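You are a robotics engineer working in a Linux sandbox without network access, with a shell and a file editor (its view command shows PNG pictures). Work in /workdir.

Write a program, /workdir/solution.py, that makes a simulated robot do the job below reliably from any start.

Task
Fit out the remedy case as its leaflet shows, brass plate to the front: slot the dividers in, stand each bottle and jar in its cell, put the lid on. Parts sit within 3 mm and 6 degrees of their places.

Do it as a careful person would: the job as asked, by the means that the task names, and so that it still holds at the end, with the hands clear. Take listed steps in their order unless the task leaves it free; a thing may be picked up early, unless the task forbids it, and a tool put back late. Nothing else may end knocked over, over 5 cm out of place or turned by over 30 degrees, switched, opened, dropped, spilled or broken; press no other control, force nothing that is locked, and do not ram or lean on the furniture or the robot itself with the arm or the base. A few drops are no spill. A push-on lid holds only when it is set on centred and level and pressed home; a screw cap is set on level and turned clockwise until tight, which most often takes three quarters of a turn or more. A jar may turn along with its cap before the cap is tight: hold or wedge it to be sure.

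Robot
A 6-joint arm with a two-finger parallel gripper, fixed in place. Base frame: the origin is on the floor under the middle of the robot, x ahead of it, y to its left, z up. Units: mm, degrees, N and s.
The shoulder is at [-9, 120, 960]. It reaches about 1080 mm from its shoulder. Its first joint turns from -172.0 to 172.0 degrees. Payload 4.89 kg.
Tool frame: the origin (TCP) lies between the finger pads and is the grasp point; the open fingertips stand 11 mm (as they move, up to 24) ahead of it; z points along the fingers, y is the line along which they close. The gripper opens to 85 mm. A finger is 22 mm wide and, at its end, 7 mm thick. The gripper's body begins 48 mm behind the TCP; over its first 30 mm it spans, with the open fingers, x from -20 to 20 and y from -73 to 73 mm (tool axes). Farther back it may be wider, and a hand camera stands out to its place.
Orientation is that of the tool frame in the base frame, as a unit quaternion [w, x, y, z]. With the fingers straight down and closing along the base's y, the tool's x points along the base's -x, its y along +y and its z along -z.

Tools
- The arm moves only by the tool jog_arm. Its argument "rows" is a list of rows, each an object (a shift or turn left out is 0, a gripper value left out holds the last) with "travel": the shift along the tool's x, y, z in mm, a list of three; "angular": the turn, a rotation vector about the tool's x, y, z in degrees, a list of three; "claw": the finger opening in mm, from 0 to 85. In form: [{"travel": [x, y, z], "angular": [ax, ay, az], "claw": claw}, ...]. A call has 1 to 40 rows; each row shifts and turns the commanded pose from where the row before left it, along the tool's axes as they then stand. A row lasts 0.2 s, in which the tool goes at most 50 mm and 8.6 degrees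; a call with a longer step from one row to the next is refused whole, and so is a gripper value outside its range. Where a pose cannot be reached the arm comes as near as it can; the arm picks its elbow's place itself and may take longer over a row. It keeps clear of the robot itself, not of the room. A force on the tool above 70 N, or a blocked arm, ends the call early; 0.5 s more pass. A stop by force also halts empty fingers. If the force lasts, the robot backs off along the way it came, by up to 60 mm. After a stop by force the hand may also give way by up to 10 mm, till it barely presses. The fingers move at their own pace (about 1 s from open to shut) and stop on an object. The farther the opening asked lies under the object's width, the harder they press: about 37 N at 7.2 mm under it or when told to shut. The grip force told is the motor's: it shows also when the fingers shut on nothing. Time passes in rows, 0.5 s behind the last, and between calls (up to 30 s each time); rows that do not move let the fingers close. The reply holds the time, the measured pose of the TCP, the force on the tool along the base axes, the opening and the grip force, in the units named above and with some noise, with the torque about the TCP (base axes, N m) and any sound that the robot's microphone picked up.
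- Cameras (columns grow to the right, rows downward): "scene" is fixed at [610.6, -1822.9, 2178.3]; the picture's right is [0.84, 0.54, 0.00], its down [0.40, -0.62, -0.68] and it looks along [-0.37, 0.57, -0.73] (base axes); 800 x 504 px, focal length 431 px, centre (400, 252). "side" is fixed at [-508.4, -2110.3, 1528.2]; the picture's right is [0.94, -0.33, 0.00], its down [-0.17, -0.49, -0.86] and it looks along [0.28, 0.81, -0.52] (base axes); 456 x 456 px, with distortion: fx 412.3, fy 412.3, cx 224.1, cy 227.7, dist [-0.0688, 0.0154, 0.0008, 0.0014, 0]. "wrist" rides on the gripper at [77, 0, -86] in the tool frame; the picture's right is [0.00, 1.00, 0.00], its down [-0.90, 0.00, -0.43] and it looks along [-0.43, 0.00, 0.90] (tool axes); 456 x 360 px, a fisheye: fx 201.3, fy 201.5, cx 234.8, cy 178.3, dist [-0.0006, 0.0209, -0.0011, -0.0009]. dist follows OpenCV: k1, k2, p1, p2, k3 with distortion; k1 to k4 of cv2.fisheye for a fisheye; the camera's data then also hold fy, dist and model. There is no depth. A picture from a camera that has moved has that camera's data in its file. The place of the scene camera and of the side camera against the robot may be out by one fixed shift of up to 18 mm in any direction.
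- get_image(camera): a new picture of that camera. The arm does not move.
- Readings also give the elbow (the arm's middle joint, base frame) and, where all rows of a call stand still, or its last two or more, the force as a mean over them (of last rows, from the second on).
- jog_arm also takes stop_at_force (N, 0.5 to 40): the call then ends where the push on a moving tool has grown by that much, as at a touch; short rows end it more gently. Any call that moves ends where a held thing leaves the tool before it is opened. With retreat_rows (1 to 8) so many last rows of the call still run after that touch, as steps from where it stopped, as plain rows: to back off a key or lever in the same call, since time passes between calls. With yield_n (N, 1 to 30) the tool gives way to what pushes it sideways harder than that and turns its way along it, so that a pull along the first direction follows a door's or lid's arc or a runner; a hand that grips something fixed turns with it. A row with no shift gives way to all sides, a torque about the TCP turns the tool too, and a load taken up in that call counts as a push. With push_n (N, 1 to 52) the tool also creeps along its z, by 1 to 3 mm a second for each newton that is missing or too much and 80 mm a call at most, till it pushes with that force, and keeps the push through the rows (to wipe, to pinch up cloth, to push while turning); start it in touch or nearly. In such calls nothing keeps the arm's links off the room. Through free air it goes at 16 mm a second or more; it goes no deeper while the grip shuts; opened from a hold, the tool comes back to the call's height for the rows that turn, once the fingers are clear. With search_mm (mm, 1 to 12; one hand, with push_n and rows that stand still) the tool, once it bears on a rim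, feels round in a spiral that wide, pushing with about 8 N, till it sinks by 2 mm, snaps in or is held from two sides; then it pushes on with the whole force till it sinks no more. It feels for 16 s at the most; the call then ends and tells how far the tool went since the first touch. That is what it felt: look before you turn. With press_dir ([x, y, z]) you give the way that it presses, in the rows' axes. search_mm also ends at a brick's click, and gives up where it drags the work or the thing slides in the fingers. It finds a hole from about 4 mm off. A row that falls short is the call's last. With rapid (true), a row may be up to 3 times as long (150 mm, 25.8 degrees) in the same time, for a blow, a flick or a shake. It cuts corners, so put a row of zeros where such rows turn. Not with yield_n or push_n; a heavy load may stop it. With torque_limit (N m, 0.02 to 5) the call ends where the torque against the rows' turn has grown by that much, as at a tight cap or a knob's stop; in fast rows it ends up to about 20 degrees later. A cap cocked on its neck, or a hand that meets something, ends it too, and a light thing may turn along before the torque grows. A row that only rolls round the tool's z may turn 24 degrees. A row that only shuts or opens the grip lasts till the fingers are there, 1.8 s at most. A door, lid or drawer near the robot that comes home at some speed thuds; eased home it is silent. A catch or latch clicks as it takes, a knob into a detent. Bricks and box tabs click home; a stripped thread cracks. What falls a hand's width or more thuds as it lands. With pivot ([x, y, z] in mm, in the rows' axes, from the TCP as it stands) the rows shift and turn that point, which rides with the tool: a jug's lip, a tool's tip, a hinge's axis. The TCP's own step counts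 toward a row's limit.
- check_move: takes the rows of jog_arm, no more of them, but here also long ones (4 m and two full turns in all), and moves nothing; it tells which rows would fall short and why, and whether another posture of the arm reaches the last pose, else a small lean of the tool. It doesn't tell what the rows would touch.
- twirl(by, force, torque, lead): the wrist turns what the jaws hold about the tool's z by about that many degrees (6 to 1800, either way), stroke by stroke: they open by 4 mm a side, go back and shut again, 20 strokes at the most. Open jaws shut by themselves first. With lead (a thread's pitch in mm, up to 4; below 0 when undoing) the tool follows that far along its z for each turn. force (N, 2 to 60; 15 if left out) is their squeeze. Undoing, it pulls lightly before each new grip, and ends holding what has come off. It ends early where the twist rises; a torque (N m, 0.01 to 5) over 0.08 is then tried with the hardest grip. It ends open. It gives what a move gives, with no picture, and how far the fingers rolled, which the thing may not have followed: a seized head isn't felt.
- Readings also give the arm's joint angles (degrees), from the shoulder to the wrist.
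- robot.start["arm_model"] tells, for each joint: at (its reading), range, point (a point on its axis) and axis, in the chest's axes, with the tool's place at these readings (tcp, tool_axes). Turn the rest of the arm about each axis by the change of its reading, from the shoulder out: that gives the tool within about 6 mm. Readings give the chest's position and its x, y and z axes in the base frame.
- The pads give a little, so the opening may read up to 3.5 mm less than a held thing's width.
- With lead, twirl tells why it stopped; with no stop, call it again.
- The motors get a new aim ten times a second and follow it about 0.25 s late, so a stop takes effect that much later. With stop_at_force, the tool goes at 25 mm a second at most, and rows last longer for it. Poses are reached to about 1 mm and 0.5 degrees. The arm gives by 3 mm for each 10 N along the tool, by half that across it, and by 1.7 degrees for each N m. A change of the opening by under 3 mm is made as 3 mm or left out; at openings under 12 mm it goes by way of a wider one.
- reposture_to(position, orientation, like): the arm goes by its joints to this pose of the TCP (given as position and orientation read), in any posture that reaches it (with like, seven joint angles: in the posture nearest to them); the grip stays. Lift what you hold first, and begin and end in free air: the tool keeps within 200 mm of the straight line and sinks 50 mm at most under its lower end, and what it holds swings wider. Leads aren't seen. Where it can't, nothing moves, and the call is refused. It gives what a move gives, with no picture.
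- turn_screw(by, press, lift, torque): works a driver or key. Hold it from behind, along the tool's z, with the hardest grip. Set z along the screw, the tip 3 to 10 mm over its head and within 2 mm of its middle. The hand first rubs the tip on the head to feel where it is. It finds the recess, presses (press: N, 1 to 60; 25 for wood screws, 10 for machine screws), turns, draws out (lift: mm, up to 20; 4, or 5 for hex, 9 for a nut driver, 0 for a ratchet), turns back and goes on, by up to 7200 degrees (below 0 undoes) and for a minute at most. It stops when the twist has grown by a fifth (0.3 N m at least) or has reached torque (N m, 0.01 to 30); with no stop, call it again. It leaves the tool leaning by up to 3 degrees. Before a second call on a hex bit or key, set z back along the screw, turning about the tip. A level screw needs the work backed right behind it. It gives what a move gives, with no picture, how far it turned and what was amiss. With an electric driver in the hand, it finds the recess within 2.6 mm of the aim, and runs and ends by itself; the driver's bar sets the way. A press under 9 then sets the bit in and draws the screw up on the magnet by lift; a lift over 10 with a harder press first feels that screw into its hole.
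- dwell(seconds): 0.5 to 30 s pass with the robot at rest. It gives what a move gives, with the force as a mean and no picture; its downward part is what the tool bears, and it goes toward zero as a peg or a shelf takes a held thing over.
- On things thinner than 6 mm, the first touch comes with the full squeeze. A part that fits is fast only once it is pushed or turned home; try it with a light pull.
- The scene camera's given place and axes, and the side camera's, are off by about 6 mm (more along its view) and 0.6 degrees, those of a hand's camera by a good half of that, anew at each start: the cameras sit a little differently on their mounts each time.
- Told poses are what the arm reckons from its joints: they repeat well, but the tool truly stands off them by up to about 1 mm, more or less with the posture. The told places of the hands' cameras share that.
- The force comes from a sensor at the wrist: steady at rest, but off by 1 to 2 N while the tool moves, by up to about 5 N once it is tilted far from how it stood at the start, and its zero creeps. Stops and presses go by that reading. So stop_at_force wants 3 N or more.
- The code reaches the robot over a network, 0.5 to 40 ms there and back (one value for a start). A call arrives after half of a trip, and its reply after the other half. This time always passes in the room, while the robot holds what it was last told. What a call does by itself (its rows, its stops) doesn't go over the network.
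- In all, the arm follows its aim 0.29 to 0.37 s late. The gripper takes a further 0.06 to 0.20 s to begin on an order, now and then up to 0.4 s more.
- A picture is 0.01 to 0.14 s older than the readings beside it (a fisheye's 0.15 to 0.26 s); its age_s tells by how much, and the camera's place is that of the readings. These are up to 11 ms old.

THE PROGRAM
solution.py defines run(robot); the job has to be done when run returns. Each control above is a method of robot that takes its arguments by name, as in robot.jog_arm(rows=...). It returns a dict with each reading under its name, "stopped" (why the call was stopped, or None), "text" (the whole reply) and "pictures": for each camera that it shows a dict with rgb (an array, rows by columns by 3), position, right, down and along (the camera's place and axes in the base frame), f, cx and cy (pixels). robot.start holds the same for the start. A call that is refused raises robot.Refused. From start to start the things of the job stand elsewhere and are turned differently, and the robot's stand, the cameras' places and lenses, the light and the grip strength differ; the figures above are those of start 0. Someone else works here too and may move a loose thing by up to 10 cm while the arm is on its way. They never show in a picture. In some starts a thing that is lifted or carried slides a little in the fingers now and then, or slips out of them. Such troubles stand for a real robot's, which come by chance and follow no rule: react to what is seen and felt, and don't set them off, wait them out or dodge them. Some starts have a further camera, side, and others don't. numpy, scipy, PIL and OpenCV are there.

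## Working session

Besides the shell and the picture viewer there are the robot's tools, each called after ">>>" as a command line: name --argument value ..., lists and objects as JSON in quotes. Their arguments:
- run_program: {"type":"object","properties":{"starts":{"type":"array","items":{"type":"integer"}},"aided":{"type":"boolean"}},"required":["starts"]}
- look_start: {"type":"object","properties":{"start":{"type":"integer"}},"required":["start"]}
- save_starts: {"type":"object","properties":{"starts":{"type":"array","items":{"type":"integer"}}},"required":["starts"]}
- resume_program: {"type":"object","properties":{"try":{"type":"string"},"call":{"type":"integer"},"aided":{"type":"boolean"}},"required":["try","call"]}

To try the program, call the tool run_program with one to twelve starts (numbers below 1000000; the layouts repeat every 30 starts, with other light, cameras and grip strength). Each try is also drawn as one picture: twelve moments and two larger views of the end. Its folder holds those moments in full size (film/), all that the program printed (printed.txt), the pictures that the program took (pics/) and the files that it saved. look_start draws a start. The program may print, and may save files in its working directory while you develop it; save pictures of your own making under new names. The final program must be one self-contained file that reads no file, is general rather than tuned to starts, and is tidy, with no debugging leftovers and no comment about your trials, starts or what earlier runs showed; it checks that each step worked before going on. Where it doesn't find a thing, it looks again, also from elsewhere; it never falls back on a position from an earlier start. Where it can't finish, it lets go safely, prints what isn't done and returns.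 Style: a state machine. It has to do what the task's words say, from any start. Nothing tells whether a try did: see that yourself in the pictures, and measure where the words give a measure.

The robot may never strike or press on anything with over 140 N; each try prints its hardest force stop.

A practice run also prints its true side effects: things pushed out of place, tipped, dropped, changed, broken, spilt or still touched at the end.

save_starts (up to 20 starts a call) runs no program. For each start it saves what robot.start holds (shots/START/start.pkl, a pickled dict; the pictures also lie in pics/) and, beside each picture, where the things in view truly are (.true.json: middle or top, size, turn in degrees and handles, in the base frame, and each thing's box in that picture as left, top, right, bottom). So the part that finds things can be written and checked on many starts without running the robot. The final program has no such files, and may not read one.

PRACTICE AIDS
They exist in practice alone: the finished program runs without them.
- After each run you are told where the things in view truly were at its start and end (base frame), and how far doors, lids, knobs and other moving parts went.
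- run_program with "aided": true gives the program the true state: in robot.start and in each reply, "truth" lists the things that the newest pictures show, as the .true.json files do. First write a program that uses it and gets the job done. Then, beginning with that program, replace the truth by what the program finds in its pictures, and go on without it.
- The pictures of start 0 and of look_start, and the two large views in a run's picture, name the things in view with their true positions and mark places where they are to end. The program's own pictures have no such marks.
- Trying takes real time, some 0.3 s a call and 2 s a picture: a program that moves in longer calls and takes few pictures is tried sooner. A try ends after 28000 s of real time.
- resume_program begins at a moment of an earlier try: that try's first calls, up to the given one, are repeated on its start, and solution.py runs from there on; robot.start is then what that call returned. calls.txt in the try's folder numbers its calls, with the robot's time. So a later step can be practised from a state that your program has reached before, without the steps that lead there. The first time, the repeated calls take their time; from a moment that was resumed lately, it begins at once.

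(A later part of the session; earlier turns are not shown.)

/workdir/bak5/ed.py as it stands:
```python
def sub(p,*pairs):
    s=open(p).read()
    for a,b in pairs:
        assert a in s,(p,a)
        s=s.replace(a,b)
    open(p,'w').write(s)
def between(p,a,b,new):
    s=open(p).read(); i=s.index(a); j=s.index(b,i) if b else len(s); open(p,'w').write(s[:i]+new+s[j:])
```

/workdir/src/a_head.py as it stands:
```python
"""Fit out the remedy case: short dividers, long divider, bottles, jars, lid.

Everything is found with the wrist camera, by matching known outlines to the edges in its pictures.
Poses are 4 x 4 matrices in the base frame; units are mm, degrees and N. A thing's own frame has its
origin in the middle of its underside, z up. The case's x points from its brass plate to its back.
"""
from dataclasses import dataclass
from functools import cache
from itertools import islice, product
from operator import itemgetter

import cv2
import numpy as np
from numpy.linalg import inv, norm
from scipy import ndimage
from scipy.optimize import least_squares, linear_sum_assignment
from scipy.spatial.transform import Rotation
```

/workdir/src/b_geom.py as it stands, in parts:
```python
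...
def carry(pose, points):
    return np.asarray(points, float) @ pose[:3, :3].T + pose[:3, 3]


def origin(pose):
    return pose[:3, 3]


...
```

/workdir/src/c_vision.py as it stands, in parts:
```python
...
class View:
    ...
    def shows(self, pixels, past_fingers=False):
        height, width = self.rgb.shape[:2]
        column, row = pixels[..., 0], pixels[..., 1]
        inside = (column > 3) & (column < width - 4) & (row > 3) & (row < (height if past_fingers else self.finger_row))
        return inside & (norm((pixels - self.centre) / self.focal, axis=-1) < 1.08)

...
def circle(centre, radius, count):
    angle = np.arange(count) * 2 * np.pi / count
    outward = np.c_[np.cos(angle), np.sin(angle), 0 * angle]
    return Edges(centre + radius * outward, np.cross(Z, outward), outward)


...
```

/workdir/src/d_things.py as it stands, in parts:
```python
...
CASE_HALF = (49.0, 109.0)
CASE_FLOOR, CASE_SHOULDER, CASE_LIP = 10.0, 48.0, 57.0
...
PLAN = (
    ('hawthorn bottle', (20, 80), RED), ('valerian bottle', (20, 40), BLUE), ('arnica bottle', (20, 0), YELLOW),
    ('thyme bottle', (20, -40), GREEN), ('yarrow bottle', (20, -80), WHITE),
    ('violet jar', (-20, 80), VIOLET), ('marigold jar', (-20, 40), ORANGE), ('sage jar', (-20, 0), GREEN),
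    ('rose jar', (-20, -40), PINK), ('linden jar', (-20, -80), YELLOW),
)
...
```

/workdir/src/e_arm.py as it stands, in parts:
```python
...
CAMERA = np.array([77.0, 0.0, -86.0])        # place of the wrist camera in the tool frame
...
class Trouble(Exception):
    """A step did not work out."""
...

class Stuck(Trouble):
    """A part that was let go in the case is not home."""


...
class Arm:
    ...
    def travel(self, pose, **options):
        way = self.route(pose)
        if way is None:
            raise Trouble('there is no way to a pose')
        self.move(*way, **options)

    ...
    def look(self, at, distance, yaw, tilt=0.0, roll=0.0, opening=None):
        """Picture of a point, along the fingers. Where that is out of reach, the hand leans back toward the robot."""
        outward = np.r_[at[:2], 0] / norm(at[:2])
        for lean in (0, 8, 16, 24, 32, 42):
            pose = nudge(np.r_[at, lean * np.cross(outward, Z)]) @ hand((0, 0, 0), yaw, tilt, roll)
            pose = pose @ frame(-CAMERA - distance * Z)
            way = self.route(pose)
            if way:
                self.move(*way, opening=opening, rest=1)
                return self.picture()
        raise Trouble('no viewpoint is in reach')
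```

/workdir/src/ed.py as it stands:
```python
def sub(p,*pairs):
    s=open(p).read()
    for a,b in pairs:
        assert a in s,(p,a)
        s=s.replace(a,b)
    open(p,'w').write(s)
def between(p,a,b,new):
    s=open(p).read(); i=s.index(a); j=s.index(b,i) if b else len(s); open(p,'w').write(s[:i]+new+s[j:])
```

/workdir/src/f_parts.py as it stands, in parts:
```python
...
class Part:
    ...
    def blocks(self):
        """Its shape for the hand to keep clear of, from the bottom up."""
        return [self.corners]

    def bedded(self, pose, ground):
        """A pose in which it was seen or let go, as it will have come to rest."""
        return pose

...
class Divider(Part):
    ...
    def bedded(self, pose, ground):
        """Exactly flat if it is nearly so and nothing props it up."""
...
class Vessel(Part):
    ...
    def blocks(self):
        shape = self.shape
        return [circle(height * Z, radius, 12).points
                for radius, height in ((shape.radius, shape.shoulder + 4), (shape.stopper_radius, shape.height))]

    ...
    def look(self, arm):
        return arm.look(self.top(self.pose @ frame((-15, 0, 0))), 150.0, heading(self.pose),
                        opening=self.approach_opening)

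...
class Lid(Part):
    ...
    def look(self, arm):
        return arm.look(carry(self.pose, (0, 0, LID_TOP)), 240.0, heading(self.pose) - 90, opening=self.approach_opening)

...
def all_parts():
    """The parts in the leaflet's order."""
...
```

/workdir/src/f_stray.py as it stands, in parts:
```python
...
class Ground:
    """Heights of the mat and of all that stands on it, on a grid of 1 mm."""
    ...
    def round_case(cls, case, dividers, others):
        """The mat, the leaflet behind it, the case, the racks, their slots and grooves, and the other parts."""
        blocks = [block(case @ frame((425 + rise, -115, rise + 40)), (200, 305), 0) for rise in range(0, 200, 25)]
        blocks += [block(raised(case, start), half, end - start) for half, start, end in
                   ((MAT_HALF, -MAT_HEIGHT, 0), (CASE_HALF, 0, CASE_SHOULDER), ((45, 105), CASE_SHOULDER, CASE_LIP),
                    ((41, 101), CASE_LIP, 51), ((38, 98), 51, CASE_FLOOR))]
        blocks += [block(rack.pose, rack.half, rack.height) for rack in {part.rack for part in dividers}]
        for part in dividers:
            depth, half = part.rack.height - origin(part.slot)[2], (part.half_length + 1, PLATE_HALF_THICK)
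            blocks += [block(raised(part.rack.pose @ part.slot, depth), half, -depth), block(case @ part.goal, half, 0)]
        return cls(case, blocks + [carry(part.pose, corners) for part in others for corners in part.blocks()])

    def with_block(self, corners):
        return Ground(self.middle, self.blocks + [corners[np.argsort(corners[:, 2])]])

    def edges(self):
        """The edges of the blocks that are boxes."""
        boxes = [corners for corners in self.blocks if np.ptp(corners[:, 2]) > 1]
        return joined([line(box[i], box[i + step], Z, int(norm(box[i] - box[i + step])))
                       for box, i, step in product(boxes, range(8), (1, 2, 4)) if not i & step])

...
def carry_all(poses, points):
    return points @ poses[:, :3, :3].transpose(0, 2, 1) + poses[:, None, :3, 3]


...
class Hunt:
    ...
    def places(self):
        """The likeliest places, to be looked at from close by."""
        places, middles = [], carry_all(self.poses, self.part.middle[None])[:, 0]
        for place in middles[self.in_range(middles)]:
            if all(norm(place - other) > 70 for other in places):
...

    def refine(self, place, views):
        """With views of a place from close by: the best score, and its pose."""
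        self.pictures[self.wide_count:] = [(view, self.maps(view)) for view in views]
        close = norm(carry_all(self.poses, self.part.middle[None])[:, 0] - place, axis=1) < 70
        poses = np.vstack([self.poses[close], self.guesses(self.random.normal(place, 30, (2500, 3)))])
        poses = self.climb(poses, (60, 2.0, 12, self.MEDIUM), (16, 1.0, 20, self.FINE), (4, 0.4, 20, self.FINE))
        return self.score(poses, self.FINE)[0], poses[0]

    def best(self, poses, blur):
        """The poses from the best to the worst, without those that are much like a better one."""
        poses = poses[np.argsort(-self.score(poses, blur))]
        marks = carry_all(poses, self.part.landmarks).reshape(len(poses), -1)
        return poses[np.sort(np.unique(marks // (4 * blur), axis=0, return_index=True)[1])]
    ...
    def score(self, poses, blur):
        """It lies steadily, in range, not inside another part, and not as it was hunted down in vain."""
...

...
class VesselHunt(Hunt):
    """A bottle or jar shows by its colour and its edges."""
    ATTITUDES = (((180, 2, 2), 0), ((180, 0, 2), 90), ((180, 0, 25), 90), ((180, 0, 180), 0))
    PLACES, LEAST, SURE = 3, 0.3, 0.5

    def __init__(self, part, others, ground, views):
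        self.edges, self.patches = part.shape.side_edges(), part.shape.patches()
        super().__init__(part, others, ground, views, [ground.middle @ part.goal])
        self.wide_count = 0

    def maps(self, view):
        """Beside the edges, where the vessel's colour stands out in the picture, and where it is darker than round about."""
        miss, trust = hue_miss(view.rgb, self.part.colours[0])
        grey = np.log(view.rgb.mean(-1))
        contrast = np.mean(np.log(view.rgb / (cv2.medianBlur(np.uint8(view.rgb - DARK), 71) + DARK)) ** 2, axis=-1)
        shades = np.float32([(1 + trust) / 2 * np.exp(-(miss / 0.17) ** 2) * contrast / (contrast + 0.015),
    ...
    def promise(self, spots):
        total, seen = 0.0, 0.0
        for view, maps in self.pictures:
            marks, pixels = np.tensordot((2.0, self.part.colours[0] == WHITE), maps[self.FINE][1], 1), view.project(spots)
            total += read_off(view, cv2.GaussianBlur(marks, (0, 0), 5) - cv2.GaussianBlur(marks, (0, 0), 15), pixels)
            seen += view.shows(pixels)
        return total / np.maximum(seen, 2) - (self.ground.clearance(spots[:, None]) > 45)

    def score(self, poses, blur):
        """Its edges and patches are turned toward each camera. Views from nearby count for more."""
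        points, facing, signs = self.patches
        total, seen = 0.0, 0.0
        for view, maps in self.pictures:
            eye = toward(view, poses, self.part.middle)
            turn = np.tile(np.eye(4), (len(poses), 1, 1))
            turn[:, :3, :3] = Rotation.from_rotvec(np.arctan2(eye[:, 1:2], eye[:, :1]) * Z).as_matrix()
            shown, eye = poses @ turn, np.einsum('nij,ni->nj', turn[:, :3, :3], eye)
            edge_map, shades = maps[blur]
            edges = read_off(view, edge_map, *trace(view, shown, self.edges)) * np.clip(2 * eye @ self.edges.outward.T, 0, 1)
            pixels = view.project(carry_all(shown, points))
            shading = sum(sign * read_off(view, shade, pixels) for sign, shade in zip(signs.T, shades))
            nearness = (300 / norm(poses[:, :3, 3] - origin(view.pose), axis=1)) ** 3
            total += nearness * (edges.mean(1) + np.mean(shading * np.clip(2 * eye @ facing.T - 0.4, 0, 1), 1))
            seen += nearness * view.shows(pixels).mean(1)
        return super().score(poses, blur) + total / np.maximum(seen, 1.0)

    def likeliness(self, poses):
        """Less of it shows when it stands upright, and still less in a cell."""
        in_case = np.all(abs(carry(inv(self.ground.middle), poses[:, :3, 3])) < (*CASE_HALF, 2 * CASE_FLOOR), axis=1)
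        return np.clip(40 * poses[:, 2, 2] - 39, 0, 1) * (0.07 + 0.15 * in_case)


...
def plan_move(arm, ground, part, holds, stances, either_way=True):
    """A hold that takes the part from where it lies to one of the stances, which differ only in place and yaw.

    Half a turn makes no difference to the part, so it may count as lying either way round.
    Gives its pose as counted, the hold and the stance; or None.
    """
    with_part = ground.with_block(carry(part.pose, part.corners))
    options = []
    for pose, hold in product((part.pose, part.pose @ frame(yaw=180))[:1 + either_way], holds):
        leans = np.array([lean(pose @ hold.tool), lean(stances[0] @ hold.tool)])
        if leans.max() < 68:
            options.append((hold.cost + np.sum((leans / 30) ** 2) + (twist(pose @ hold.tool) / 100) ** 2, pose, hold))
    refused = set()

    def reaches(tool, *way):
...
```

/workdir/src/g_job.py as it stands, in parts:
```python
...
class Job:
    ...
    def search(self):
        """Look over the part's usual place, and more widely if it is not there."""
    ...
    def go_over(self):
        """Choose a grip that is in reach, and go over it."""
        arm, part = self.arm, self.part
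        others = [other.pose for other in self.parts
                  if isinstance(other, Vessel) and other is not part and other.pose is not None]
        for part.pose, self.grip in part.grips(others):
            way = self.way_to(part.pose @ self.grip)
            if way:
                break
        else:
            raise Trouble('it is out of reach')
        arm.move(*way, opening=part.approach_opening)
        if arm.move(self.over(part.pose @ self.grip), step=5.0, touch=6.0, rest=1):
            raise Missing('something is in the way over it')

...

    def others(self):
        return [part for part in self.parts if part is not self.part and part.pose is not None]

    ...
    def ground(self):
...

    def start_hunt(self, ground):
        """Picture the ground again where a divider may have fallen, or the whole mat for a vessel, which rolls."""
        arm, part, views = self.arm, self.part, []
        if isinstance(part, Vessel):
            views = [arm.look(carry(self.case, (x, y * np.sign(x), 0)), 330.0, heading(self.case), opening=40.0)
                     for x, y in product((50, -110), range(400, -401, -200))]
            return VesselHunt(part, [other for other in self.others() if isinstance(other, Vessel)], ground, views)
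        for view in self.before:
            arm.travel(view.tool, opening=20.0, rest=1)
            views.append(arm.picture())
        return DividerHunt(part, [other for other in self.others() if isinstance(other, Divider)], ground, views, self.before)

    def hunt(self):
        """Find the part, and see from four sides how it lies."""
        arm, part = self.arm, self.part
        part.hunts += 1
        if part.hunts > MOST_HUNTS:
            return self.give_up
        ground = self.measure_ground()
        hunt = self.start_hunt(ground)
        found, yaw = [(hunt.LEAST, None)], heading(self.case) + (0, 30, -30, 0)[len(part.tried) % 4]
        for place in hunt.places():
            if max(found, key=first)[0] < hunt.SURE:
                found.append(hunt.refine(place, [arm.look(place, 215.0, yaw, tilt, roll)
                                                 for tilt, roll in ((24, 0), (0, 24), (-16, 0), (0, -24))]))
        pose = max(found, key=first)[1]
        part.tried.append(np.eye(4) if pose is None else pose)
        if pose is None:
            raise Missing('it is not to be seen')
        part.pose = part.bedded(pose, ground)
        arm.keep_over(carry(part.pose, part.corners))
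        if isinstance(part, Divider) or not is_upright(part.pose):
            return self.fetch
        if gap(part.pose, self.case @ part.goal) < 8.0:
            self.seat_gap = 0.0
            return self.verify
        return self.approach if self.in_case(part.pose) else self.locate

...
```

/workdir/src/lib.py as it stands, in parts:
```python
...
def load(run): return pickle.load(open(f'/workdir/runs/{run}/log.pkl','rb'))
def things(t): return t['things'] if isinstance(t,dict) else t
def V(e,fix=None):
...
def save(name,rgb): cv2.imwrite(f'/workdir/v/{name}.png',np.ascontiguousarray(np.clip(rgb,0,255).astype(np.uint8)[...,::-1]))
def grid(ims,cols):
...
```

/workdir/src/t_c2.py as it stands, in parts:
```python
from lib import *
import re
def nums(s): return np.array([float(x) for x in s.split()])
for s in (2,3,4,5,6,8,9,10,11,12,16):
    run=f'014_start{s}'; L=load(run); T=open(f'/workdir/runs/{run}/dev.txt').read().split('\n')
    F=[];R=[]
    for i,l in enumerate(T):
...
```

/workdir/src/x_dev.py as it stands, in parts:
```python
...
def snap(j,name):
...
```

```bash
cd /workdir; grep -n -v -E "^   (rim|fit .* case|ease|grip|gap)|^(pick|release|verify|record|approach)" runs/029_start97/dev.txt | sed -n '/DROP/,$p' | awk '/yarrow/{f=1} f' | sed 's/  */ /g' | cut -c1-170 | head -150
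```

```text
234:locate yarrow bottle t 1017.6
235: fit #177 [ 0.5 -0.4 0. 0. 0. 0. ] 0.76 true [ 0.4 -0.4 0.3] tilt 0 col 0.03
236: fit #178 [ 0. -1. 0. 0. 0. 0.] 0.69 true [0.4 0.6 0.3] tilt 0 col 0.11
237: fit #178 [0.2 0.7 0. 0. 0. 0. ] 0.62 true [ 0.2 -0.1 0.3] tilt 0 col 0.08
240:DROP way
241: ! trouble harness
242:search yarrow bottle t 1036.2
243: ! MOVED yarrow tincture bottle [ 654. -204. 791.] [ 85. 125. -22.]
244: viole [ 0. -0.9 0.3] marig [ 0.8 -1.2 0.3] sage [1. 0. 0.3] rose [ 1.3 -0.8 0.3] 
245:hunt yarrow bottle t 1051.7
249: refine #197 0.77 true [ 0.4 -1.2 0.6] tilt 90
250: found [ -6. -229. 16.] normal 90 up 90 true [-1.1 0.9 0.6] tilt 90
251:fetch yarrow bottle t 1104.5
252: plan w 31.8 39.8 at [ 9. 0. 24.] cost 2.6 lean 0 0 twist 47 87 to [-100. -19. 16.] up 0.0
253: touch 5.0 short of aim [ 0.4 -0.6 23. ] F [0.2 0.1 0.1]
254: ! trouble the fingers met something on the way to it
255:start_over yarrow bottle t 1120.2
256:hunt yarrow bottle t 1122.9
260: refine #213 0.72 true [ 0.7 -0.6 0.5] tilt 90
261: found [ -6. -229. 16.] normal 90 up 90 true [-1.4 0.7 0.5] tilt 90
262:fetch yarrow bottle t 1173.7
263: plan w 31.8 39.8 at [ 9. 0. 24.] cost 2.6 lean 0 0 twist 47 87 to [-100. -19. 16.] up 0.0
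264: touch 5.0 short of aim [ 0.4 0.7 20.1] F [1.4 0.9 1.1]
265: ! trouble the fingers met something on the way to it
266:start_over yarrow bottle t 1188.8
267:search yarrow bottle t 1191.6
268: viole [ 0.1 -0.2 0.3] marig [1. 0.1 0.3] sage [ 0.3 -0.5 0.3] rose [ 1.2 -0.8 0.3] 
269:hunt yarrow bottle t 1206.9
273: refine #235 0.69 true [ 0.6 -0.6 0.4] tilt 90
274: found [ -6. -230. 16.] normal 90 up 90 true [-1.4 0.8 0.4] tilt 90
275:fetch yarrow bottle t 1259.8
276: plan w 31.8 39.8 at [ 9. 0. 24.] cost 2.6 lean 0 0 twist 47 87 to [-100. -19. 16.] up 0.0
277: touch 5.0 short of aim [ 0.1 0.4 19.9] F [2.3 1.2 2.2]
278: ! trouble the fingers met something on the way to it
279:start_over yarrow bottle t 1274.2
280:hunt yarrow bottle t 1277.0
284: refine #251 0.58 true [0.6 0.3 0.9] tilt 90
285: found [ -7. -229. 16.] normal 90 up 90 true [-1.4 0.7 0.9] tilt 90
286:fetch yarrow bottle t 1327.3
287: plan w 31.8 39.8 at [ 9. 0. 24.] cost 2.6 lean 0 0 twist 48 87 to [-100. -19. 16.] up 0.0
288: touch 5.0 short of aim [ 0.6 -0.3 19.8] F [ 0.2 -0.3 1.5]
289: ! trouble the fingers met something on the way to it
290:start_over yarrow bottle t 1342.7
291:hunt yarrow bottle t 1345.5
295: refine #267 0.38 true [ 23.8 143.2 -31.2] tilt 90
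296: refine #271 0.53 true [ 1.2 -0.2 0.8] tilt 90
297: found [ -7. -229. 16.] normal 90 up 90 true [-1.4 1.2 0.8] tilt 90
298:fetch yarrow bottle t 1409.5
299: plan w 31.8 39.8 at [ 9. 0. 24.] cost 2.6 lean 0 0 twist 47 87 to [-100. -19. 16.] up 0.0
300: touch 5.0 short of aim [ 0.9 -0.3 19.5] F [2.1 0.9 2. ]
301: ! trouble the fingers met something on the way to it
302:start_over yarrow bottle t 1424.3
303:search yarrow bottle t 1427.1
304: viole [-0. -0.4 0.3] marig [0.7 0.2 0.3] sage [0.5 0.2 0.3] rose [ 1.1 -0.4 0.3] 
305:hunt yarrow bottle t 1443.1
309: refine #293 0.41 true [-167. 154.2 -45.5] tilt 90
310: refine #297 0.46 true [ -0.7 -0. -26.3] tilt 90
311: refine #301 0.24 true [-234.8 195.8 -77.9] tilt 90
312: found [ -20. -207. 16.] normal 90 up 90 true [ -1.4 -0.6 -26.2] tilt 90
313:fetch yarrow bottle t 1522.7
314: plan w 31.8 49.8 at [-2. 0. 42.] cost 1.0 lean 30 60 twist 55 124 to [-100. -0. 20.] up 1.0
315: touch 5.0 short of aim [-2.8 4.5 10.1] F [1.8 0.4 1.3]
316: ! trouble the fingers met something on the way to it
317:start_over yarrow bottle t 1539.2
318:hunt yarrow bottle t 1542.0
322: refine #317 0.38 true [170.6 84.8 -51.1] tilt 90
323: refine #321 0.50 true [ 1.1 -0.5 0.6] tilt 90
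324: found [ -6. -229. 16.] normal 90 up 90 true [-1.4 1.1 0.6] tilt 90
325:fetch yarrow bottle t 1608.2
326: plan w 31.8 39.8 at [ 9. 0. 24.] cost 2.6 lean 0 0 twist 47 87 to [-100. -19. 16.] up 0.0
327: touch 5.0 short of aim [ 0.5 1.2 17.9] F [1.8 0.3 0.7]
328: ! trouble the fingers met something on the way to it
329:start_over yarrow bottle t 1623.3
330:hunt yarrow bottle t 1626.1
334: refine #337 0.38 true [-143.7 59.5 -42.9] tilt 90
335: refine #341 0.40 true [ 6.9 -156.1 -43.4] tilt 90
336: refine #345 0.70 true [ 64. -199.5 252.4] tilt 90
337: found [ 287. -190. 160.] normal 90 up 78 true [197.6 63.8 252.8] tilt 90
338:fetch yarrow bottle t 1704.2
339: plan w 31.8 49.8 at [-5. 0. 31.] cost 0.0 lean 33 45 twist 34 120 to [-100. 0. 20.] up 1.0
340: ! trouble the fingers shut to 23 mm
341:search yarrow bottle t 1722.5
342: viole [-0. -0.6 0.3] marig [0.9 0.2 0.3] sage [ 0.6 -0.7 0.3] rose [ 1.1 -0.5 0.3] 
343:hunt yarrow bottle t 1740.3
347: refine #367 0.37 true [-150.8 27. -37.5] tilt 90
348: refine #371 0.36 true [ -73. 260.3 -128.5] tilt 90
349: refine #375 0.47 true [ 5.1 10.8 -1.6] tilt 90
350: found [ -5. -232. 9.] normal 90 up 90 true [-7.8 1.6 -2. ] tilt 90
351:fetch yarrow bottle t 1821.2
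352: plan w 31.8 39.8 at [ 4. 0. 10.] cost 3.9 lean 0 0 twist 52 88 to [-100. -19. 16.] up 0.0
353: opening 27.5
354:put_down yarrow bottle t 1842.5
355: touch 4.0 short of aim [-0.5 0.1 25.6] F [ 0.5 -0.2 1. ]
356:hunt yarrow bottle t 1861.4
360: refine #391 0.69 true [-1.3 0.4 -0.7] tilt 90
361: found [-104. -7. 16.] normal 90 up 90 true [-1.4 -1.3 -0.7] tilt 90
362:fetch yarrow bottle t 1914.4
363: plan w 20.6 38.6 at [ 3. 0. 70.] cost 2.6 lean 30 60 twist 86 60 to [-100. -40. 20.] up 1.0
364: opening 20.8
365:put_down yarrow bottle t 1936.2
366: touch 4.0 short of aim [ 0.7 0.4 12.9] F [0.9 0.8 3. ]
367:locate yarrow bottle t 1954.6
368: ! MOVED yarrow tincture bottle [612. 127. 769.] [ 7. -33. 22.]
369: fit #395 [-1.7 -1. 0. 0. 0. 0. ] 0.73 true [ 0.9 -0.5 0.3] tilt 0 col 0.09
370: fit #396 [ 0.2 -1. 0. 0. 0. 0. ] 0.68 true [0.8 0.6 0.3] tilt 0 col 0.11
371: fit #396 [-0. 0.4 0. 0. 0. 0. ] 0.66 true [0.8 0.2 0.3] tilt 0 col 0.09
374:insert yarrow bottle t 1967.5
375: fit #397 [-0.6 -0.3 -0.5 0.4 0.4 0. ] 0.69 true [0.4 0.5 1. ] tilt 1
376: touch 5.0 short of aim [ 0.4 0.4 12.3] F [1.2 0.5 1.4]
383: fit #399 [-0. -0. -1.1 0. 0. 0. ] 0.57 true [1.1 0.4 1.4] tilt 0
384:locate violet jar t 1984.7
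385: fit #400 [-0.2 -0.7 0. 0. 0. 0. ] 0.71 true [0.2 0.1 0.3] tilt 0 col 0.11
386: fit #401 [ 0. -0.4 0. 0. 0. 0. ] 0.67 true [0.1 0.5 0.3] tilt 0 col 0.15
387: fit #401 [-0. 0.2 0. 0. 0. 0. ] 0.65 true [0.2 0.3 0.3] tilt 0 col 0.12
390:DROP way
391: ! trouble harness
392:search violet jar t 2003.0
393: ! MOVED corked violet jar [555. 469. 792.] [ 117. -173. -23.]
394: marig [ 0.5 -1.1 0.3] sage [-0.3 -0.3 0.3] rose [ 1.4 -0.3 0.3] 
395:hunt violet jar t 2020.4
399: refine #420 0.49 true [ 0.6 0.3 -0.4] tilt 90
400: refine #424 0.26 true [-256.4 -19.3 -151.6] tilt 90
401: refine #428 0.48 true [ 0. 0.8 -0.5] tilt 90
402: found [-20. 151. 17.] normal 90 up 90 true [-0.8 0.7 -0.4] tilt 90
403:fetch violet jar t 2100.7
404: plan w 33.0 51.0 at [ 3. 1. 24.] cost 3.1 lean 15 15 twist 68 93 to [-100. -20. 17.] up 0.0
405: opening 32.3
406:put_down violet jar t 2123.6
407: touch 4.0 short of aim [-0.3 -0.5 12.2] F [1.8 0.6 2.2]
408:hunt violet jar t 2139.5
412: refine #444 0.54 true [ 0.2 0.6 -0.6] tilt 90
413: found [-101. -41. 17.] normal 90 up 90 true [-0.8 0.4 -0.6] tilt 90
414:fetch violet jar t 2192.6
415: plan w 22.0 30.0 at [ 3. 0. 71.] cost 4.6 lean 45 45 twist 95 45 to [-100. -40. 20.] up 1.0
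416: touch 5.0 short of aim [ 3.8 -28. 29. ] F [0.1 1.5 4.4]
417: ! trouble the fingers met something on the way to it
418:start_over violet jar t 2208.5
419:hunt violet jar t 2211.1
423: refine #460 0.52 true [ 1. -0.1 -0. ] tilt 90
424: found [-103. 18. 17.] normal 90 up 90 true [-0.8 1. -0. ] tilt 90
425:fetch violet jar t 2262.9
426: plan w 22.0 30.0 at [-4. 0. 72.] cost 4.6 lean 30 60 twist 94 79 to [-100. 0. 20.] up 1.0
427: opening 22.9
428:put_down violet jar t 2283.9
429: touch 4.0 short of aim [-0.4 -1.1 12.6] F [ 1.4 1.4 -1.8]
430:locate violet jar t 2300.8
431: ! MOVED corked violet jar [609. 153. 769.] [ 5. -20. 23.]
432: fit #464 [ 0.7 -0.2 0. 0. 0. 0. ] 0.68 true [ 0.2 -0.9 0.3] tilt 0 col 0.11
433: fit #465 [ 0. -1. 0. 0. 0. 0.] 0.69 true [0.2 0.2 0.3] tilt 0 col 0.12
434: fit #465 [-0.1 0.3 0. 0. 0. 0. ] 0.58 true [ 0.3 -0.1 0.3] tilt 0 col 0.11
```

```bash
cd /workdir; cat > src/rl.sh <<'EOF'
#!/bin/bash
# recovery log: rl.sh RUN FROM TO
grep -n -E "^DROP|refine|found|plan|! trouble|opening|^postpone|^slide|^hunt|! Dropped" /workdir/runs/$1/dev.txt | awk -F: -v a=${2:-0} -v b=${3:-99999} '$1>=a && $1<=b' | sed 's/  */ /g; s/\. / /g; s/\.\]/]/g; s/\[ /[/g; s/normal [0-9]* //' | cut -c1-140
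EOF
chmod +x src/rl.sh; src/rl.sh 029_start97 440 | head -120; echo; src/rl.sh 029_start94 | head -50
```

```text
453:DROP way
454: ! trouble harness
458:hunt marigold jar t 2371.0
462: refine #489 0.39 true [-133.2 -160.6 -47.8] tilt 90
463: refine #493 0.40 true [-37.5 -188.1 -36.5] tilt 90
464: refine #497 0.48 true [-0.1 0.5 0.1] tilt 90
465: found [-15 -164 17] up 90 true [-0.8 -0.2 0 ] tilt 90
467: plan w 33.0 51.0 at [3 0 36] cost 0.6 lean 0 0 twist 74 86 to [-100 -20 17] up 0.0
468: opening 32.3
471:hunt marigold jar t 2493.1
475: refine #513 0.78 true [-80.7 123.2 13.5] tilt 90
476: found [14 30 113] up 63 true [113.8 97.7 11.7] tilt 90
478: plan w 33.0 51.0 at [-4 0 29] cost 0.0 lean 33 30 twist 59 30 to [-100 -40 20] up 1.0
479: ! trouble the fingers shut to 24 mm
482:hunt marigold jar t 2583.3
489: refine #541 0.52 true [-0.1 1.8 0.1] tilt 90
490: found [-99 2 17] up 90 true [-0.8 -0.3 0.1] tilt 90
492: plan w 33.0 51.0 at [2 -1 37] cost 4.4 lean 33 60 twist 105 95 to [100 -0 20] up 1.0
493: opening 32.3
519:DROP lift
520: ! trouble harness
546:DROP way
547: ! trouble harness
551:hunt rose jar t 2837.6
555: refine #583 0.27 true [-19349.6 -58226.2 10558.3] tilt 33
556: refine #587 0.38 true [33465 -52435 3819.1] tilt 33
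557: refine #591 0.38 true [5886.7 -11976.5 -60833.5] tilt 33
558: found [306 -163 154] up 97 true [60888.9 12713.8 3818.8] tilt 33
560: plan w 33.0 51.0 at [-5 0 31] cost 0.0 lean 52 45 twist 54 120 to [-100 0 20] up 1.0
561: ! trouble the fingers shut to 24 mm
564:hunt rose jar t 2955.1
568: refine #613 0.46 true [4803.3 -17004.2 -59837.4] tilt 33
569: refine #617 0.35 true [13761.3 -60790 96.8] tilt 33
570: refine #621 0.34 true [3720.1 -14286.8 -60499.2] tilt 33
571: found [328 53 180] up 0 true [5167 -12521.1 -60897.7] tilt 33
574: ! trouble it is not where it was
577:hunt rose jar t 3059.7
581: refine #644 0.29 true [9451.7 -12190.8 -60439.2] tilt 33
582: refine #648 0.24 true [-20530.3 38936.2 44014.3] tilt 33
583: refine #652 0.33 true [-4965 -14778.1 -60293.8] tilt 33
584: found [-18 -56 50] up 0 true [5454.5 -12437.2 -60767.7] tilt 33
588: ! trouble the fingers shut to 10 mm
591:hunt rose jar t 3171.3
595: refine #674 0.25 true [2446.6 -18351.1 -59517.1] tilt 33
596: refine #678 0.38 true [7117.9 -10371.5 -60994.8] tilt 33
597: refine #682 0.28 true [3112.6 14369.1 -60532.8] tilt 33
598: found [-13 -36 50] up 0 true [5520.9 -12426.9 -60767.7] tilt 33
602: ! trouble the fingers shut to 10 mm
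605:hunt rose jar t 3284.6
609: refine #704 0.27 true [29893 -53957.2 8445.6] tilt 33
610: refine #708 0.27 true [-3936.2 -14596.8 -60417.9] tilt 33
611: refine #712 0.37 true [-15650.9 -2381.9 -60221.9] tilt 33
612: found [-16 -67 50] up 0 true [5502.4 -12404.5 -60767.7] tilt 33
616: ! trouble the fingers shut to 10 mm
619:hunt rose jar t 3393.6
623: refine #734 0.24 true [12153.9 -8939.2 -60455.8] tilt 33
624: refine #738 0.37 true [17118.9 -57240.8 -17782.2] tilt 33
625: refine #742 0.25 true [8730.9 8313.4 -61117.9] tilt 33
626: found [297 -157 167] up 75 true [58268.2 13196.9 -17781.7] tilt 33
628: plan w 33.0 51.0 at [-5 0 31] cost 0.0 lean 30 45 twist 36 120 to [-100 0 20] up 1.0
629: ! trouble the fingers shut to 24 mm
632:hunt rose jar t 3511.9
636: refine #764 0.33 true [-464.7 62134.1 -3882 ] tilt 33
637: refine #768 0.33 true [-19959.6 2601.1 -59024.1] tilt 33
638: refine #772 0.30 true [13641.2 6642.8 -60462.3] tilt 33
639: found [337 -102 180] up 0 true [5138.3 -12375 -60897.7] tilt 33
642: ! trouble it is not where it was
645:hunt rose jar t 3619.1
649: refine #795 0.37 true [17361.4 338.8 -59938 ] tilt 33
650: refine #799 0.26 true [-36118.3 -44445.9 24372.6] tilt 33
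651: refine #803 0.31 true [232.6 -14540.8 -60547 ] tilt 33
652: found [334 118 180] up 0 true [5153.7 -12589.8 -60897.7] tilt 33
655: ! trouble it is not where it was
658:hunt rose jar t 3726.4
662: refine #826 0.23 true [-18223.5 4600.3 -59409.3] tilt 33
663: refine #830 0.27 true [-24371.4 -56600.9 8725.6] tilt 33
664: refine #834 0.28 true [7709.6 -61849.2 -445.2] tilt 33
665: ! trouble it is not to be seen
668:hunt rose jar t 3829.3
672: refine #856 0.36 true [456.2 -62225.8 -4360.3] tilt 33
673: refine #860 0.27 true [-7341.3 -61691 3794.4] tilt 33
674: refine #864 0.27 true [11775.2 -2146.1 -61225.2] tilt 33
675: found [330 114 159] up 96 true [61719.4 -7919.6 -4360.5] tilt 33
677: opening 40.3
678:postpone rose jar t 3912.3
681:hunt linden jar t 3936.8
685: refine #886 0.43 true [1.1 -2 -0.5] tilt 90
686: refine #890 0.36 true [168.4 87.7 -38.1] tilt 90
687: refine #894 0.24 true [16.2 -225.3 -37.8] tilt 90
688: found [-71 -259 17] up 90 true [0.2 1 -0.4] tilt 90
690: plan w 33.0 51.0 at [-2 0 35] cost 0.6 lean 30 60 twist 81 124 to [-100 0 20] up 1.0
691: opening 32.8
701:DROP lift
702: ! trouble harness
706:hunt linden jar t 4103.7
710: refine #918 0.49 true [0.4 0.2 -0.9] tilt 0
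711: refine #922 0.26 true [346.2 48.8 -113.5] tilt 0
712: refine #926 0.25 true [337.7 85.4 -6.4] tilt 0
713: found [-115 5 40] up 0 true [-0.1 -0.5 0.3] tilt 0
733:hunt rose jar t 4238.5
737: refine #953 0.50 true [43326.8 -44878.4 -1418.4] tilt 33
738: found [326 79 183] up 90 true [60900.5 12243.5 -5854.2] tilt 33
740: opening 39.9
741:postpone rose jar t 4290.5
742: ! trouble the fingers cannot get at it

193:DROP case
194: ! trouble harness
198:hunt sage jar t 615.6
202: refine #114 0.44 true [0.1 0.4 -0.4] tilt 81
203: refine #118 0.28 true [225.4 121.7 110.9] tilt 81
204: ! trouble no viewpoint is in reach
208:hunt sage jar t 715.6
212: refine #142 0.42 true [-0.6 0.8 -0.3] tilt 81
213: ! trouble no viewpoint is in reach
217:hunt sage jar t 799.3
221: refine #166 0.44 true [-0.4 0.5 -1.3] tilt 81
222: refine #170 0.28 true [224.8 115.3 119.8] tilt 81
223: ! trouble no viewpoint is in reach
227:hunt sage jar t 898.3
231: refine #194 0.43 true [0.1 0.3 -0.5] tilt 81
232: ! trouble no viewpoint is in reach
236:hunt sage jar t 982.8
240: refine #218 0.43 true [-0.1 -0.2 -0.6] tilt 81
241: refine #222 0.26 true [149.2 205 119.3] tilt 81
242: ! trouble no viewpoint is in reach
246:hunt sage jar t 1086.3
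250: refine #246 0.42 true [0.5 0.3 -0.6] tilt 81
251: refine #250 0.29 true [256.6 15.5 110.2] tilt 81
252: refine #254 0.63 true [78.9 111 -325 ] tilt 81
253: found [303 47 139] up 57 true [-129.7 46.4 -323.9] tilt 81
255: plan w 33.0 51.0 at [2 -1 11] cost 3.8 lean 50 21 twist 51 87 to [-100 -20 17] up 0.0
256: ! trouble the fingers shut to 24 mm
259:hunt sage jar t 1216.7
263: refine #276 0.39 true [0.4 -0.1 -1.2] tilt 81
264: refine #280 0.26 true [-237.6 -7.9 -177.1] tilt 81
265: found [-34 -35 70] up 79 true [-2.2 0.4 -0.8] tilt 81
267: plan w 33.0 51.0 at [-5 0 43] cost 0.6 lean 34 45 twist 43 92 to [-100 -40 20] up 1.0
268: opening 32.7
310:DROP lift
311: ! trouble harness
```

```bash
cd /workdir/src; cat > sh.py <<'EOF'
import sys
exec(open('lib.py').read())
L=load(sys.argv[1]); ims=[]
for k in map(int,sys.argv[2:]):
    im=L[k]['pic']['rgb'][:290].copy(); cv2.putText(im,'%d %s'%(k,L[k]['tag']),(3,14),0,0.45,(0,0,255),1); ims.append(im)
save('a',grid(ims,min(3,len(ims))))
EOF
python sh.py 029_start97 197 198 200 345 444 446
```

```text
(no output)
```

View /workdir/v/a.png

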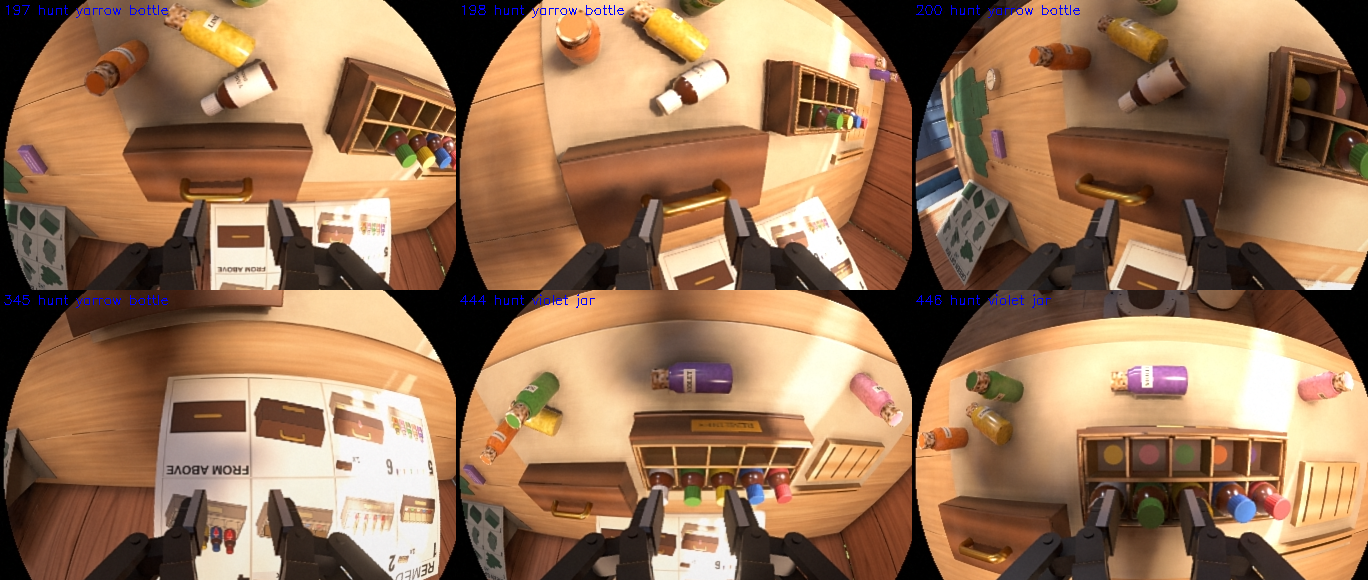

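```bash
cd /workdir/src; python - <<'EOF'
from ed import *
sub('a_head.py',("from dataclasses","from contextlib import suppress\nfrom dataclasses"))
sub('e_arm.py',("class Stuck(Trouble):",'class OutOfReach(Trouble):\n    """The arm cannot get to a pose."""\n\n\nclass Stuck(Trouble):'),
("raise Trouble('there is no way","raise OutOfReach('there is no way"),("raise Trouble('no viewpoint","raise OutOfReach('no viewpoint"))
sub('f_stray.py',
("        return cls(case, blocks + [carry(part.pose, corners) for part in others for corners in part.blocks()])\n","        return cls(case, blocks).with_parts(others)\n"),
('''    def with_block(self, corners):
        return Ground(self.middle, self.blocks + [corners[np.argsort(corners[:, 2])]])
''','''    def with_parts(self, parts):
        blocks = [carry(part.pose, corners) for part in parts for corners in part.blocks()]
        blocks = [np.vstack([corners, corners[corners[:, 2].argmax()]]) for corners in blocks]
        return Ground(self.middle, self.blocks + sorted(blocks, key=lambda corners: corners[-1, 2]))
'''),
("if np.ptp(corners[:, 2]) > 1]","if len(corners) < 10 and np.ptp(corners[:, 2]) > 1]"),
("ground.with_block(carry(part.pose, part.corners))","ground.with_parts([part])"),
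('''        self.wide_count = 0

''','''        self.wide_count = 0

    def in_range(self, points):
        """Not on the leaflet, which has pictures of it."""
        return np.all(carry(inv(self.ground.middle), points)[:, ::2] < (215, 125), axis=1)

'''),
("nearness = (300 / norm(poses[:, :3, 3] - origin(view.pose), axis=1)) ** 3","nearness = np.minimum(260 / norm(poses[:, :3, 3] - origin(view.pose), axis=1), 1) ** 3"),
("total / np.maximum(seen, 1.0)","total / np.maximum(seen, 0.7 * most)"),
('''        total, seen = 0.0, 0.0
        for view, maps in self.pictures:
            eye = toward''','''        total, seen, most = 0.0, 0.0, 0.0
        for view, maps in self.pictures:
            eye = toward'''),
("            seen += nearness * view.shows(pixels).mean(1)\n","            seen, most = seen + nearness * view.shows(pixels).mean(1), most + nearness\n"),
('''        in_case = np.all(abs(carry(inv(self.ground.middle), poses[:, :3, 3])) < (*CASE_HALF, 2 * CASE_FLOOR), axis=1)
        return np.clip(40 * poses[:, 2, 2] - 39, 0, 1) * (0.07 + 0.15 * in_case)''',
'''        cells = carry(self.ground.middle, [(*cell, CASE_FLOOR + 3) for _, cell, _ in PLAN])
        in_cell = norm(poses[:, None, :3, 3] - cells, axis=2).min(1) < 8
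        return np.clip(40 * poses[:, 2, 2] - 39, 0, 1) * (0.07 + 0.17 * in_cell)'''),
("= 3, 0.3, 0.5","= 3, 0.33, 0.5"),
('''        return self.score(poses, self.FINE)[0], poses[0]
''','''        return self.score(poses, self.FINE)[0], poses[0]

    def best_guess(self):
        """The likeliest pose without a closer look, or None."""
        return self.part.bedded(self.poses[0], self.ground) if self.score(self.poses[:1], self.MEDIUM) > self.LEAST else None
'''),
)
sub('f_parts.py',('''        return [circle(height * Z, radius, 12).points
                for radius, height in ((shape.radius, shape.shoulder + 4), (shape.stopper_radius, shape.height))]''',
'''        return [(circle(0 * Z, radius, 12) + circle(height * Z, radius, 12)).points
                for radius, height in ((shape.radius, shape.shoulder + 4), (shape.stopper_radius, shape.height))]'''),
('''"""Its shape for the hand to keep clear of, from the bottom up."""''','''"""Its shape for the hand to keep clear of."""'''))
sub('g_job.py',
("raise Trouble('it is out of reach')","raise OutOfReach('it is out of reach')"),
('''                found.append(hunt.refine(place, [arm.look(place, 215.0, yaw, tilt, roll)
                                                 for tilt, roll in ((24, 0), (0, 24), (-16, 0), (0, -24))]))
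''','''                with suppress(OutOfReach):
                    found.append(hunt.refine(place, [arm.look(place, 215.0, yaw, tilt, roll)
                                                     for tilt, roll in ((24, 0), (0, 24), (-16, 0), (0, -24))]))
'''),
('''            return VesselHunt(part, [other for other in self.others() if isinstance(other, Vessel)], ground, views)
''','''            for other in self.parts:
                if isinstance(other, Vessel) and other is not part and other.pose is None:    # it may have been toppled
                    other.pose = VesselHunt(other, self.others(Vessel), ground, views).best_guess()
            return VesselHunt(part, standing, ground, views)
'''),
("            views = [arm.look(carry(self.case, (x, y * np.sign","            standing = self.others(Vessel)\n            views = [arm.look(carry(self.case, (x, y * np.sign"),
("[other for other in self.others() if isinstance(other, Divider)]","self.others(Divider)"),
('''    def others(self):
        return [part for part in self.parts if part is not self.part and part.pose is not None]''','''    def others(self, kind=Part):
        return [part for part in self.parts if isinstance(part, kind) and part is not self.part and part.pose is not None]'''),
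)
EOF
cat > t_vr.py <<'EOF'
import sys
exec(open('lib.py').read())
cv2.setNumThreads(1)
cl=functools.lru_cache(1)(load)
def cases(pat):
    out=[]
    for f in sorted(glob.glob(f'/workdir/runs/{pat}/snap.pkl')):
        run=f.split('/')[3]; S=[s for s in pickle.load(open(f,'rb')) if s['state']=='hunt']; L=cl(run)
        st=[i for i,e in enumerate(L) if e['tag'].startswith('hunt') and e['opening']>35 and L[i-1]['tag']==e['tag'] and abs(e['pic']['position'][2]-1082)<25 and i+14<=len(L) and carry(inv(e['case']),e['pic']['position'])[1]>300 and not carry(inv(e['case']),L[i-1]['pic']['position'])[1]>100]
        S=[s for s in S if 5<=s['n']<15]
        if len(S)!=len(st): print(run,len(S),len(st)); continue
        out+=[(run,s,i) for s,i in zip(S,st)]
    return out
def one(k):
    run,s,i=CS[k]; L=cl(run); parts=all_parts(); parts[0].rack.pose,parts[4].rack.pose=s['racks']
    for q in s['parts']:
        p=[p for p in parts if np.allclose(p.goal,q['goal'])][0]; p.pose,p.done=q['pose'],q['done']
    part=[p for p in parts if p.name==L[i]['tag'][5:]][0]; case=L[i]['case']; others=[p for p in parts if p is not part and p.pose is not None]; G=Ground.round_case(case,parts[:5],others)
    tr=lambda p:([t for e in L[i:i+10] for t in things(e['truth']) if p.name.split()[0] in t['name']] or [dict(centre=[0,0,0],tilt=0)])[-1]
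    t=tr(part); views=[V(e) for e in L[i:i+10]]; vs=[p for p in others if isinstance(p,Vessel)]; txt=''
    for o in parts:
        if o is not part and o.pose is None:
            P=VesselHunt(o,vs,G,views).best_guess(); txt+=' | %s %s'%(o.name[:5],None if P is None else np.rint(carry(P,o.middle)-tr(o)['centre']).astype(int))
    H=VesselHunt(part,vs,G,views); s0=H.score(H.poses,H.MEDIUM); d=norm(carry_all(H.poses,part.middle[None])[:,0]-t['centre'],axis=1)
    rank=[n for n,p in enumerate(H.places()) if norm(p-t['centre'])<45]; res=[]
    for j in range(i+10,i+22,4):
        es=L[j:j+4]
        if len(es)<4 or any(e['tag']!=L[i]['tag'] for e in es): break
        cv=[V(e) for e in es]; pl=[carry(v.tool,CAMERA+215*Z) for v in cv]
        if norm((pl[0]-pl[1])[:2])>30: break
        pl=np.min(pl,0)
        if not H.in_range(pl[None])[0]: continue
        q,P=H.refine(pl,cv); res.append('%.2f(%d)'%(q,min(999,norm(carry(P,part.middle)-t['centre']))))
    return '%d %s %s t%d rank %s wide %.2f/%.2f %s%s'%(k,run[-3:],part.name[:6],t['tilt'],rank,s0[d<20].max(initial=-1),s0[d>60].max(initial=-1),' '.join(res),txt)
if __name__=='__main__':
    CS=cases(sys.argv[1]); ks=eval(sys.argv[2]) if len(sys.argv)>2 else range(len(CS))
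    from multiprocessing import Pool
    for x in Pool(2).imap(one,ks,2): print(x,flush=True)
EOF
timeout 570 python t_vr.py '029_start9[47]' '[0,5,6,7,8,9,10,15,16,19,22,23,25,26,27,28,35]'
```

```text
029_start94 7 0
029_start97 33 32multiprocessing.pool.RemoteTraceback: 
"""
Traceback (most recent call last):
  File "/workdir/src/t_vr.py", line 15, in one
    run,s,i=CS[k]; L=cl(run); parts=all_parts(); parts[0].rack.pose,parts[4].rack.pose=s['racks']
            ~~^^^
IndexError: list index out of range
"""

The above exception was the direct cause of the following exception:

Traceback (most recent call last):
  File "/workdir/src/t_vr.py", line 38, in <module>
    for x in Pool(2).imap(one,ks,2): print(x,flush=True)
             ~~~~~~~~~~~~^^^^^^^^^^
IndexError: list index out of range
```

```bash
cd /workdir/src; python - <<'EOF'
from ed import *
between('t_vr.py',"        st=[i for","    return out",'''        import re
        blocks=open(f.replace('snap.pkl','dev.txt')).read().split('\\nhunt ')[1:]
        out+=[(run,s,int(re.search(r'refine #(\\d+)',b).group(1))-10) for s,b in zip(S,blocks) if 5<=s['n']<15 and 'refine' in b]
''')
sub('t_vr.py',("; L=cl(run)\n        import","\n        import"))
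EOF
timeout 575 python t_vr.py '029_start9[47]' '[0,5,6,7,8,9,10,15,16,19,22,23,25,26,27,28,35]'
```

```text
0 t94 sage j t81 rank [0] wide 0.33/0.25 0.44(0) 0.29(280)
5 t94 sage j t81 rank [0] wide 0.33/0.23 0.43(0) 0.29(279) 0.25(257)
6 t94 sage j t81 rank [0] wide 0.33/-1.00 0.39(1) 0.26(296)
7 t97 valeri t90 rank [0] wide 0.73/0.42 0.89(0)
8 t97 valeri t90 rank [0] wide 0.74/0.41 0.88(0)
9 t97 arnica t90 rank [0] wide 0.58/0.44 0.74(1) | linde [-1  0 -1]
10 t97 thyme  t90 rank [0] wide 0.53/0.42 0.63(0) | linde [-1  1 -1]
15 t97 yarrow t90 rank [0] wide 0.60/0.42 0.40(149) 0.77(0) | linde [-1  0  0]
16 t97 yarrow t90 rank [0] wide 0.60/0.43 0.43(232) 0.79(1) 0.24(151) | linde [0 0 0]
19 t97 yarrow t90 rank [0] wide 0.61/0.42 0.37(160) 0.24(154) 0.80(1) | linde [-2  0  0]
22 t97 violet t90 rank [0] wide 0.47/0.28 0.54(0) | linde [-1  0  0]
23 t97 violet t90 rank [0] wide 0.43/0.28 0.52(0) | linde [0 1 0]
25 t97 marigo t90 rank [0] wide 0.44/0.35 0.49(0) | linde [0 1 0]
26 t97 marigo t90 rank [0] wide 0.43/0.36 0.50(1) | linde [-1  1  0]
27 t97 rose j t33 rank [] wide -1.00/0.29 0.39(999) | linde [-1  0  0]
28 t97 rose j t33 rank [] wide -1.00/0.28 0.35(999) | linde [-1  1  0]
35 t97 rose j t33 rank [] wide -1.00/0.29  | linde [-1  1  0]
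```

```bash
cd /workdir/runs; for f in 01[4-8]*/dev.txt 02*/dev.txt; do awk -v f=${f%%/*} '/^[a-z]/{s=$0} /! Dropped/{print f, s, $0}' $f; done | sed 's/  */ /g; s/the part slipped.*//' | cut -c1-130; grep -l "fingers are empty" */printed.txt
```

```text
014_start12 pick long divider t 229.1 ! Dropped t 238.3 in pick from pick [-0.4 -0.3 29.7]
014_start12 pick long divider t 247.2 ! Dropped t 256.6 in pick from pick [-0.7 -0.1 30.1]
014_start2 pick arnica bottle t 385.9 ! Dropped t 393.6 in pick from pick [-0.2 0.3 30.2]
014_start5 pick lid t 861.6 ! Dropped t 870.2 in pick from pick [ 0.1 0.1 29.9]
014_start6 pick long divider t 269.2 ! Dropped t 277.6 in pick from pick [-0. 0.8 83.6]
014_start7 insert short divider 2 t 90.5 ! Dropped t 93.5 in insert from pick [ 15.4 -249.9 101.4]
016_start34 pick long divider t 244.3 ! Dropped t 253.4 in pick from pick [-0.5 -0.9 29.7]
016_start34 regrip long divider t 368.3 ! Dropped t 383.3 in regrip from pick [-6.9 1.7 74.7]
016_start41 pick short divider 4 t 184.3 ! Dropped t 195.2 in pick from pick [-8.1 -7.9 85.5]
016_start48 pick short divider 3 t 139.1 ! Dropped t 146.0 in pick from pick [-0.1 -0.2 29.7]
017_start61 pick short divider 3 t 139.5 ! Dropped t 145.8 in pick from pick [ 0.3 0.3 30.6]
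017_start64 pick short divider 4 t 184.5 ! Dropped t 193.5 in pick from pick [-14.4 -3.1 94.4]
017_start67 regrip long divider t 291.8 ! Dropped t 308.1 in regrip from pick [ -8. 0.3 100.4]
017_start76 draw_out short divider 2 t 123.9 ! Dropped t 130.0 in draw_out from pick [ 54.2 -297. 104.4]
018_start90 pick long divider t 263.5 ! Dropped t 270.3 in pick from pick [ 0. 0. 30.]
018_start91 pick short divider 3 t 172.9 ! Dropped t 178.9 in pick from pick [ 0.7 -0.3 29.8]
018_start95 pick short divider 2 t 118.9 ! Dropped t 128.4 in pick from pick [ 0.1 0.7 30.4]
018_start97 pick short divider 3 t 172.6 ! Dropped t 187.9 in pick from pick [-12.7 -1.6 43.5]
023_start100 put_down short divider 1 t 253.2 ! Dropped t 254.6 in put_down from pick [-13.9 -27.6 105.9] 
023_start100 regrip short divider 2 t 944.0 ! Dropped t 948.1 in regrip from pick [186.6 34.9 104. ] 
023_start100 put_down short divider 2 t 1093.8 ! Dropped t 1097.4 in put_down from pick [ -6. -26.4 127.1] 
023_start100 fetch short divider 2 t 1203.2 ! Dropped t 1235.1 in fetch from pick [26.1 0.1 37.6] 
023_start105 regrip short divider 3 t 318.4 ! Dropped t 333.9 in regrip from pick [-1. -1. 69.3] 
023_start90 pick short divider 3 t 180.2 ! Dropped t 189.3 in pick from pick [ 0.5 0.1 29.6] 
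023_start90 fetch short divider 3 t 218.9 ! Dropped t 255.2 in fetch from pick [-13. -14.7 56.2] 
023_start90 pick long divider t 742.3 ! Dropped t 751.8 in pick from pick [-0. 0.7 29.6] 
023_start97 pick short divider 2 t 215.3 ! Dropped t 225.5 in pick from pick [ -0.7 1.4 101.1] 
024_start108 pick short divider 4 t 687.4 ! Dropped t 696.8 in pick from pick [-0.2 -0.4 30.2] 
025_start108 put_down short divider 1 t 696.3 ! Dropped t 698.0 in put_down from pick [ -9.4 -10.5 85.7] 
025_start97 fetch short divider 1 t 243.2 ! Dropped t 263.2 in fetch from pick [19.6 16.9 91.9] 
026_start109 regrip short divider 1 t 158.5 ! Dropped t 176.0 in regrip from pick [ 0.2 0.8 69.1] 
027_start150 pick yarrow bottle t 484.4 ! Dropped t 493.9 in pick from pick [-0.2 0.8 42.8] 
027_start151 pick long divider t 284.2 ! Dropped t 293.6 in pick from pick [-0.8 -0.7 28.5] 
027_start155 insert short divider 3 t 185.3 ! Dropped t 188.6 in insert from pick [ -49.3 -246.4 101.8] 
027_start161 pick hawthorn bottle t 342.9 ! Dropped t 353.4 in pick from pick [-0.3 0.2 91. ] 
028_start163 pick thyme bottle t 511.5 ! Dropped t 517.9 in pick from pick [-0.5 -0.2 29.7] 
029_start100 pick valerian bottle t 360.2 ! Dropped t 368.2 in pick from pick [-0.1 0.3 30.3] 
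029_start97 pick short divider 4 t 239.1 ! Dropped t 246.3 in pick from pick [-0.5 -0.3 37.6] 
029_start97 pick valerian bottle t 448.0 ! Dropped t 453.8 in pick from pick [ 0.3 0.1 30.6] 
```

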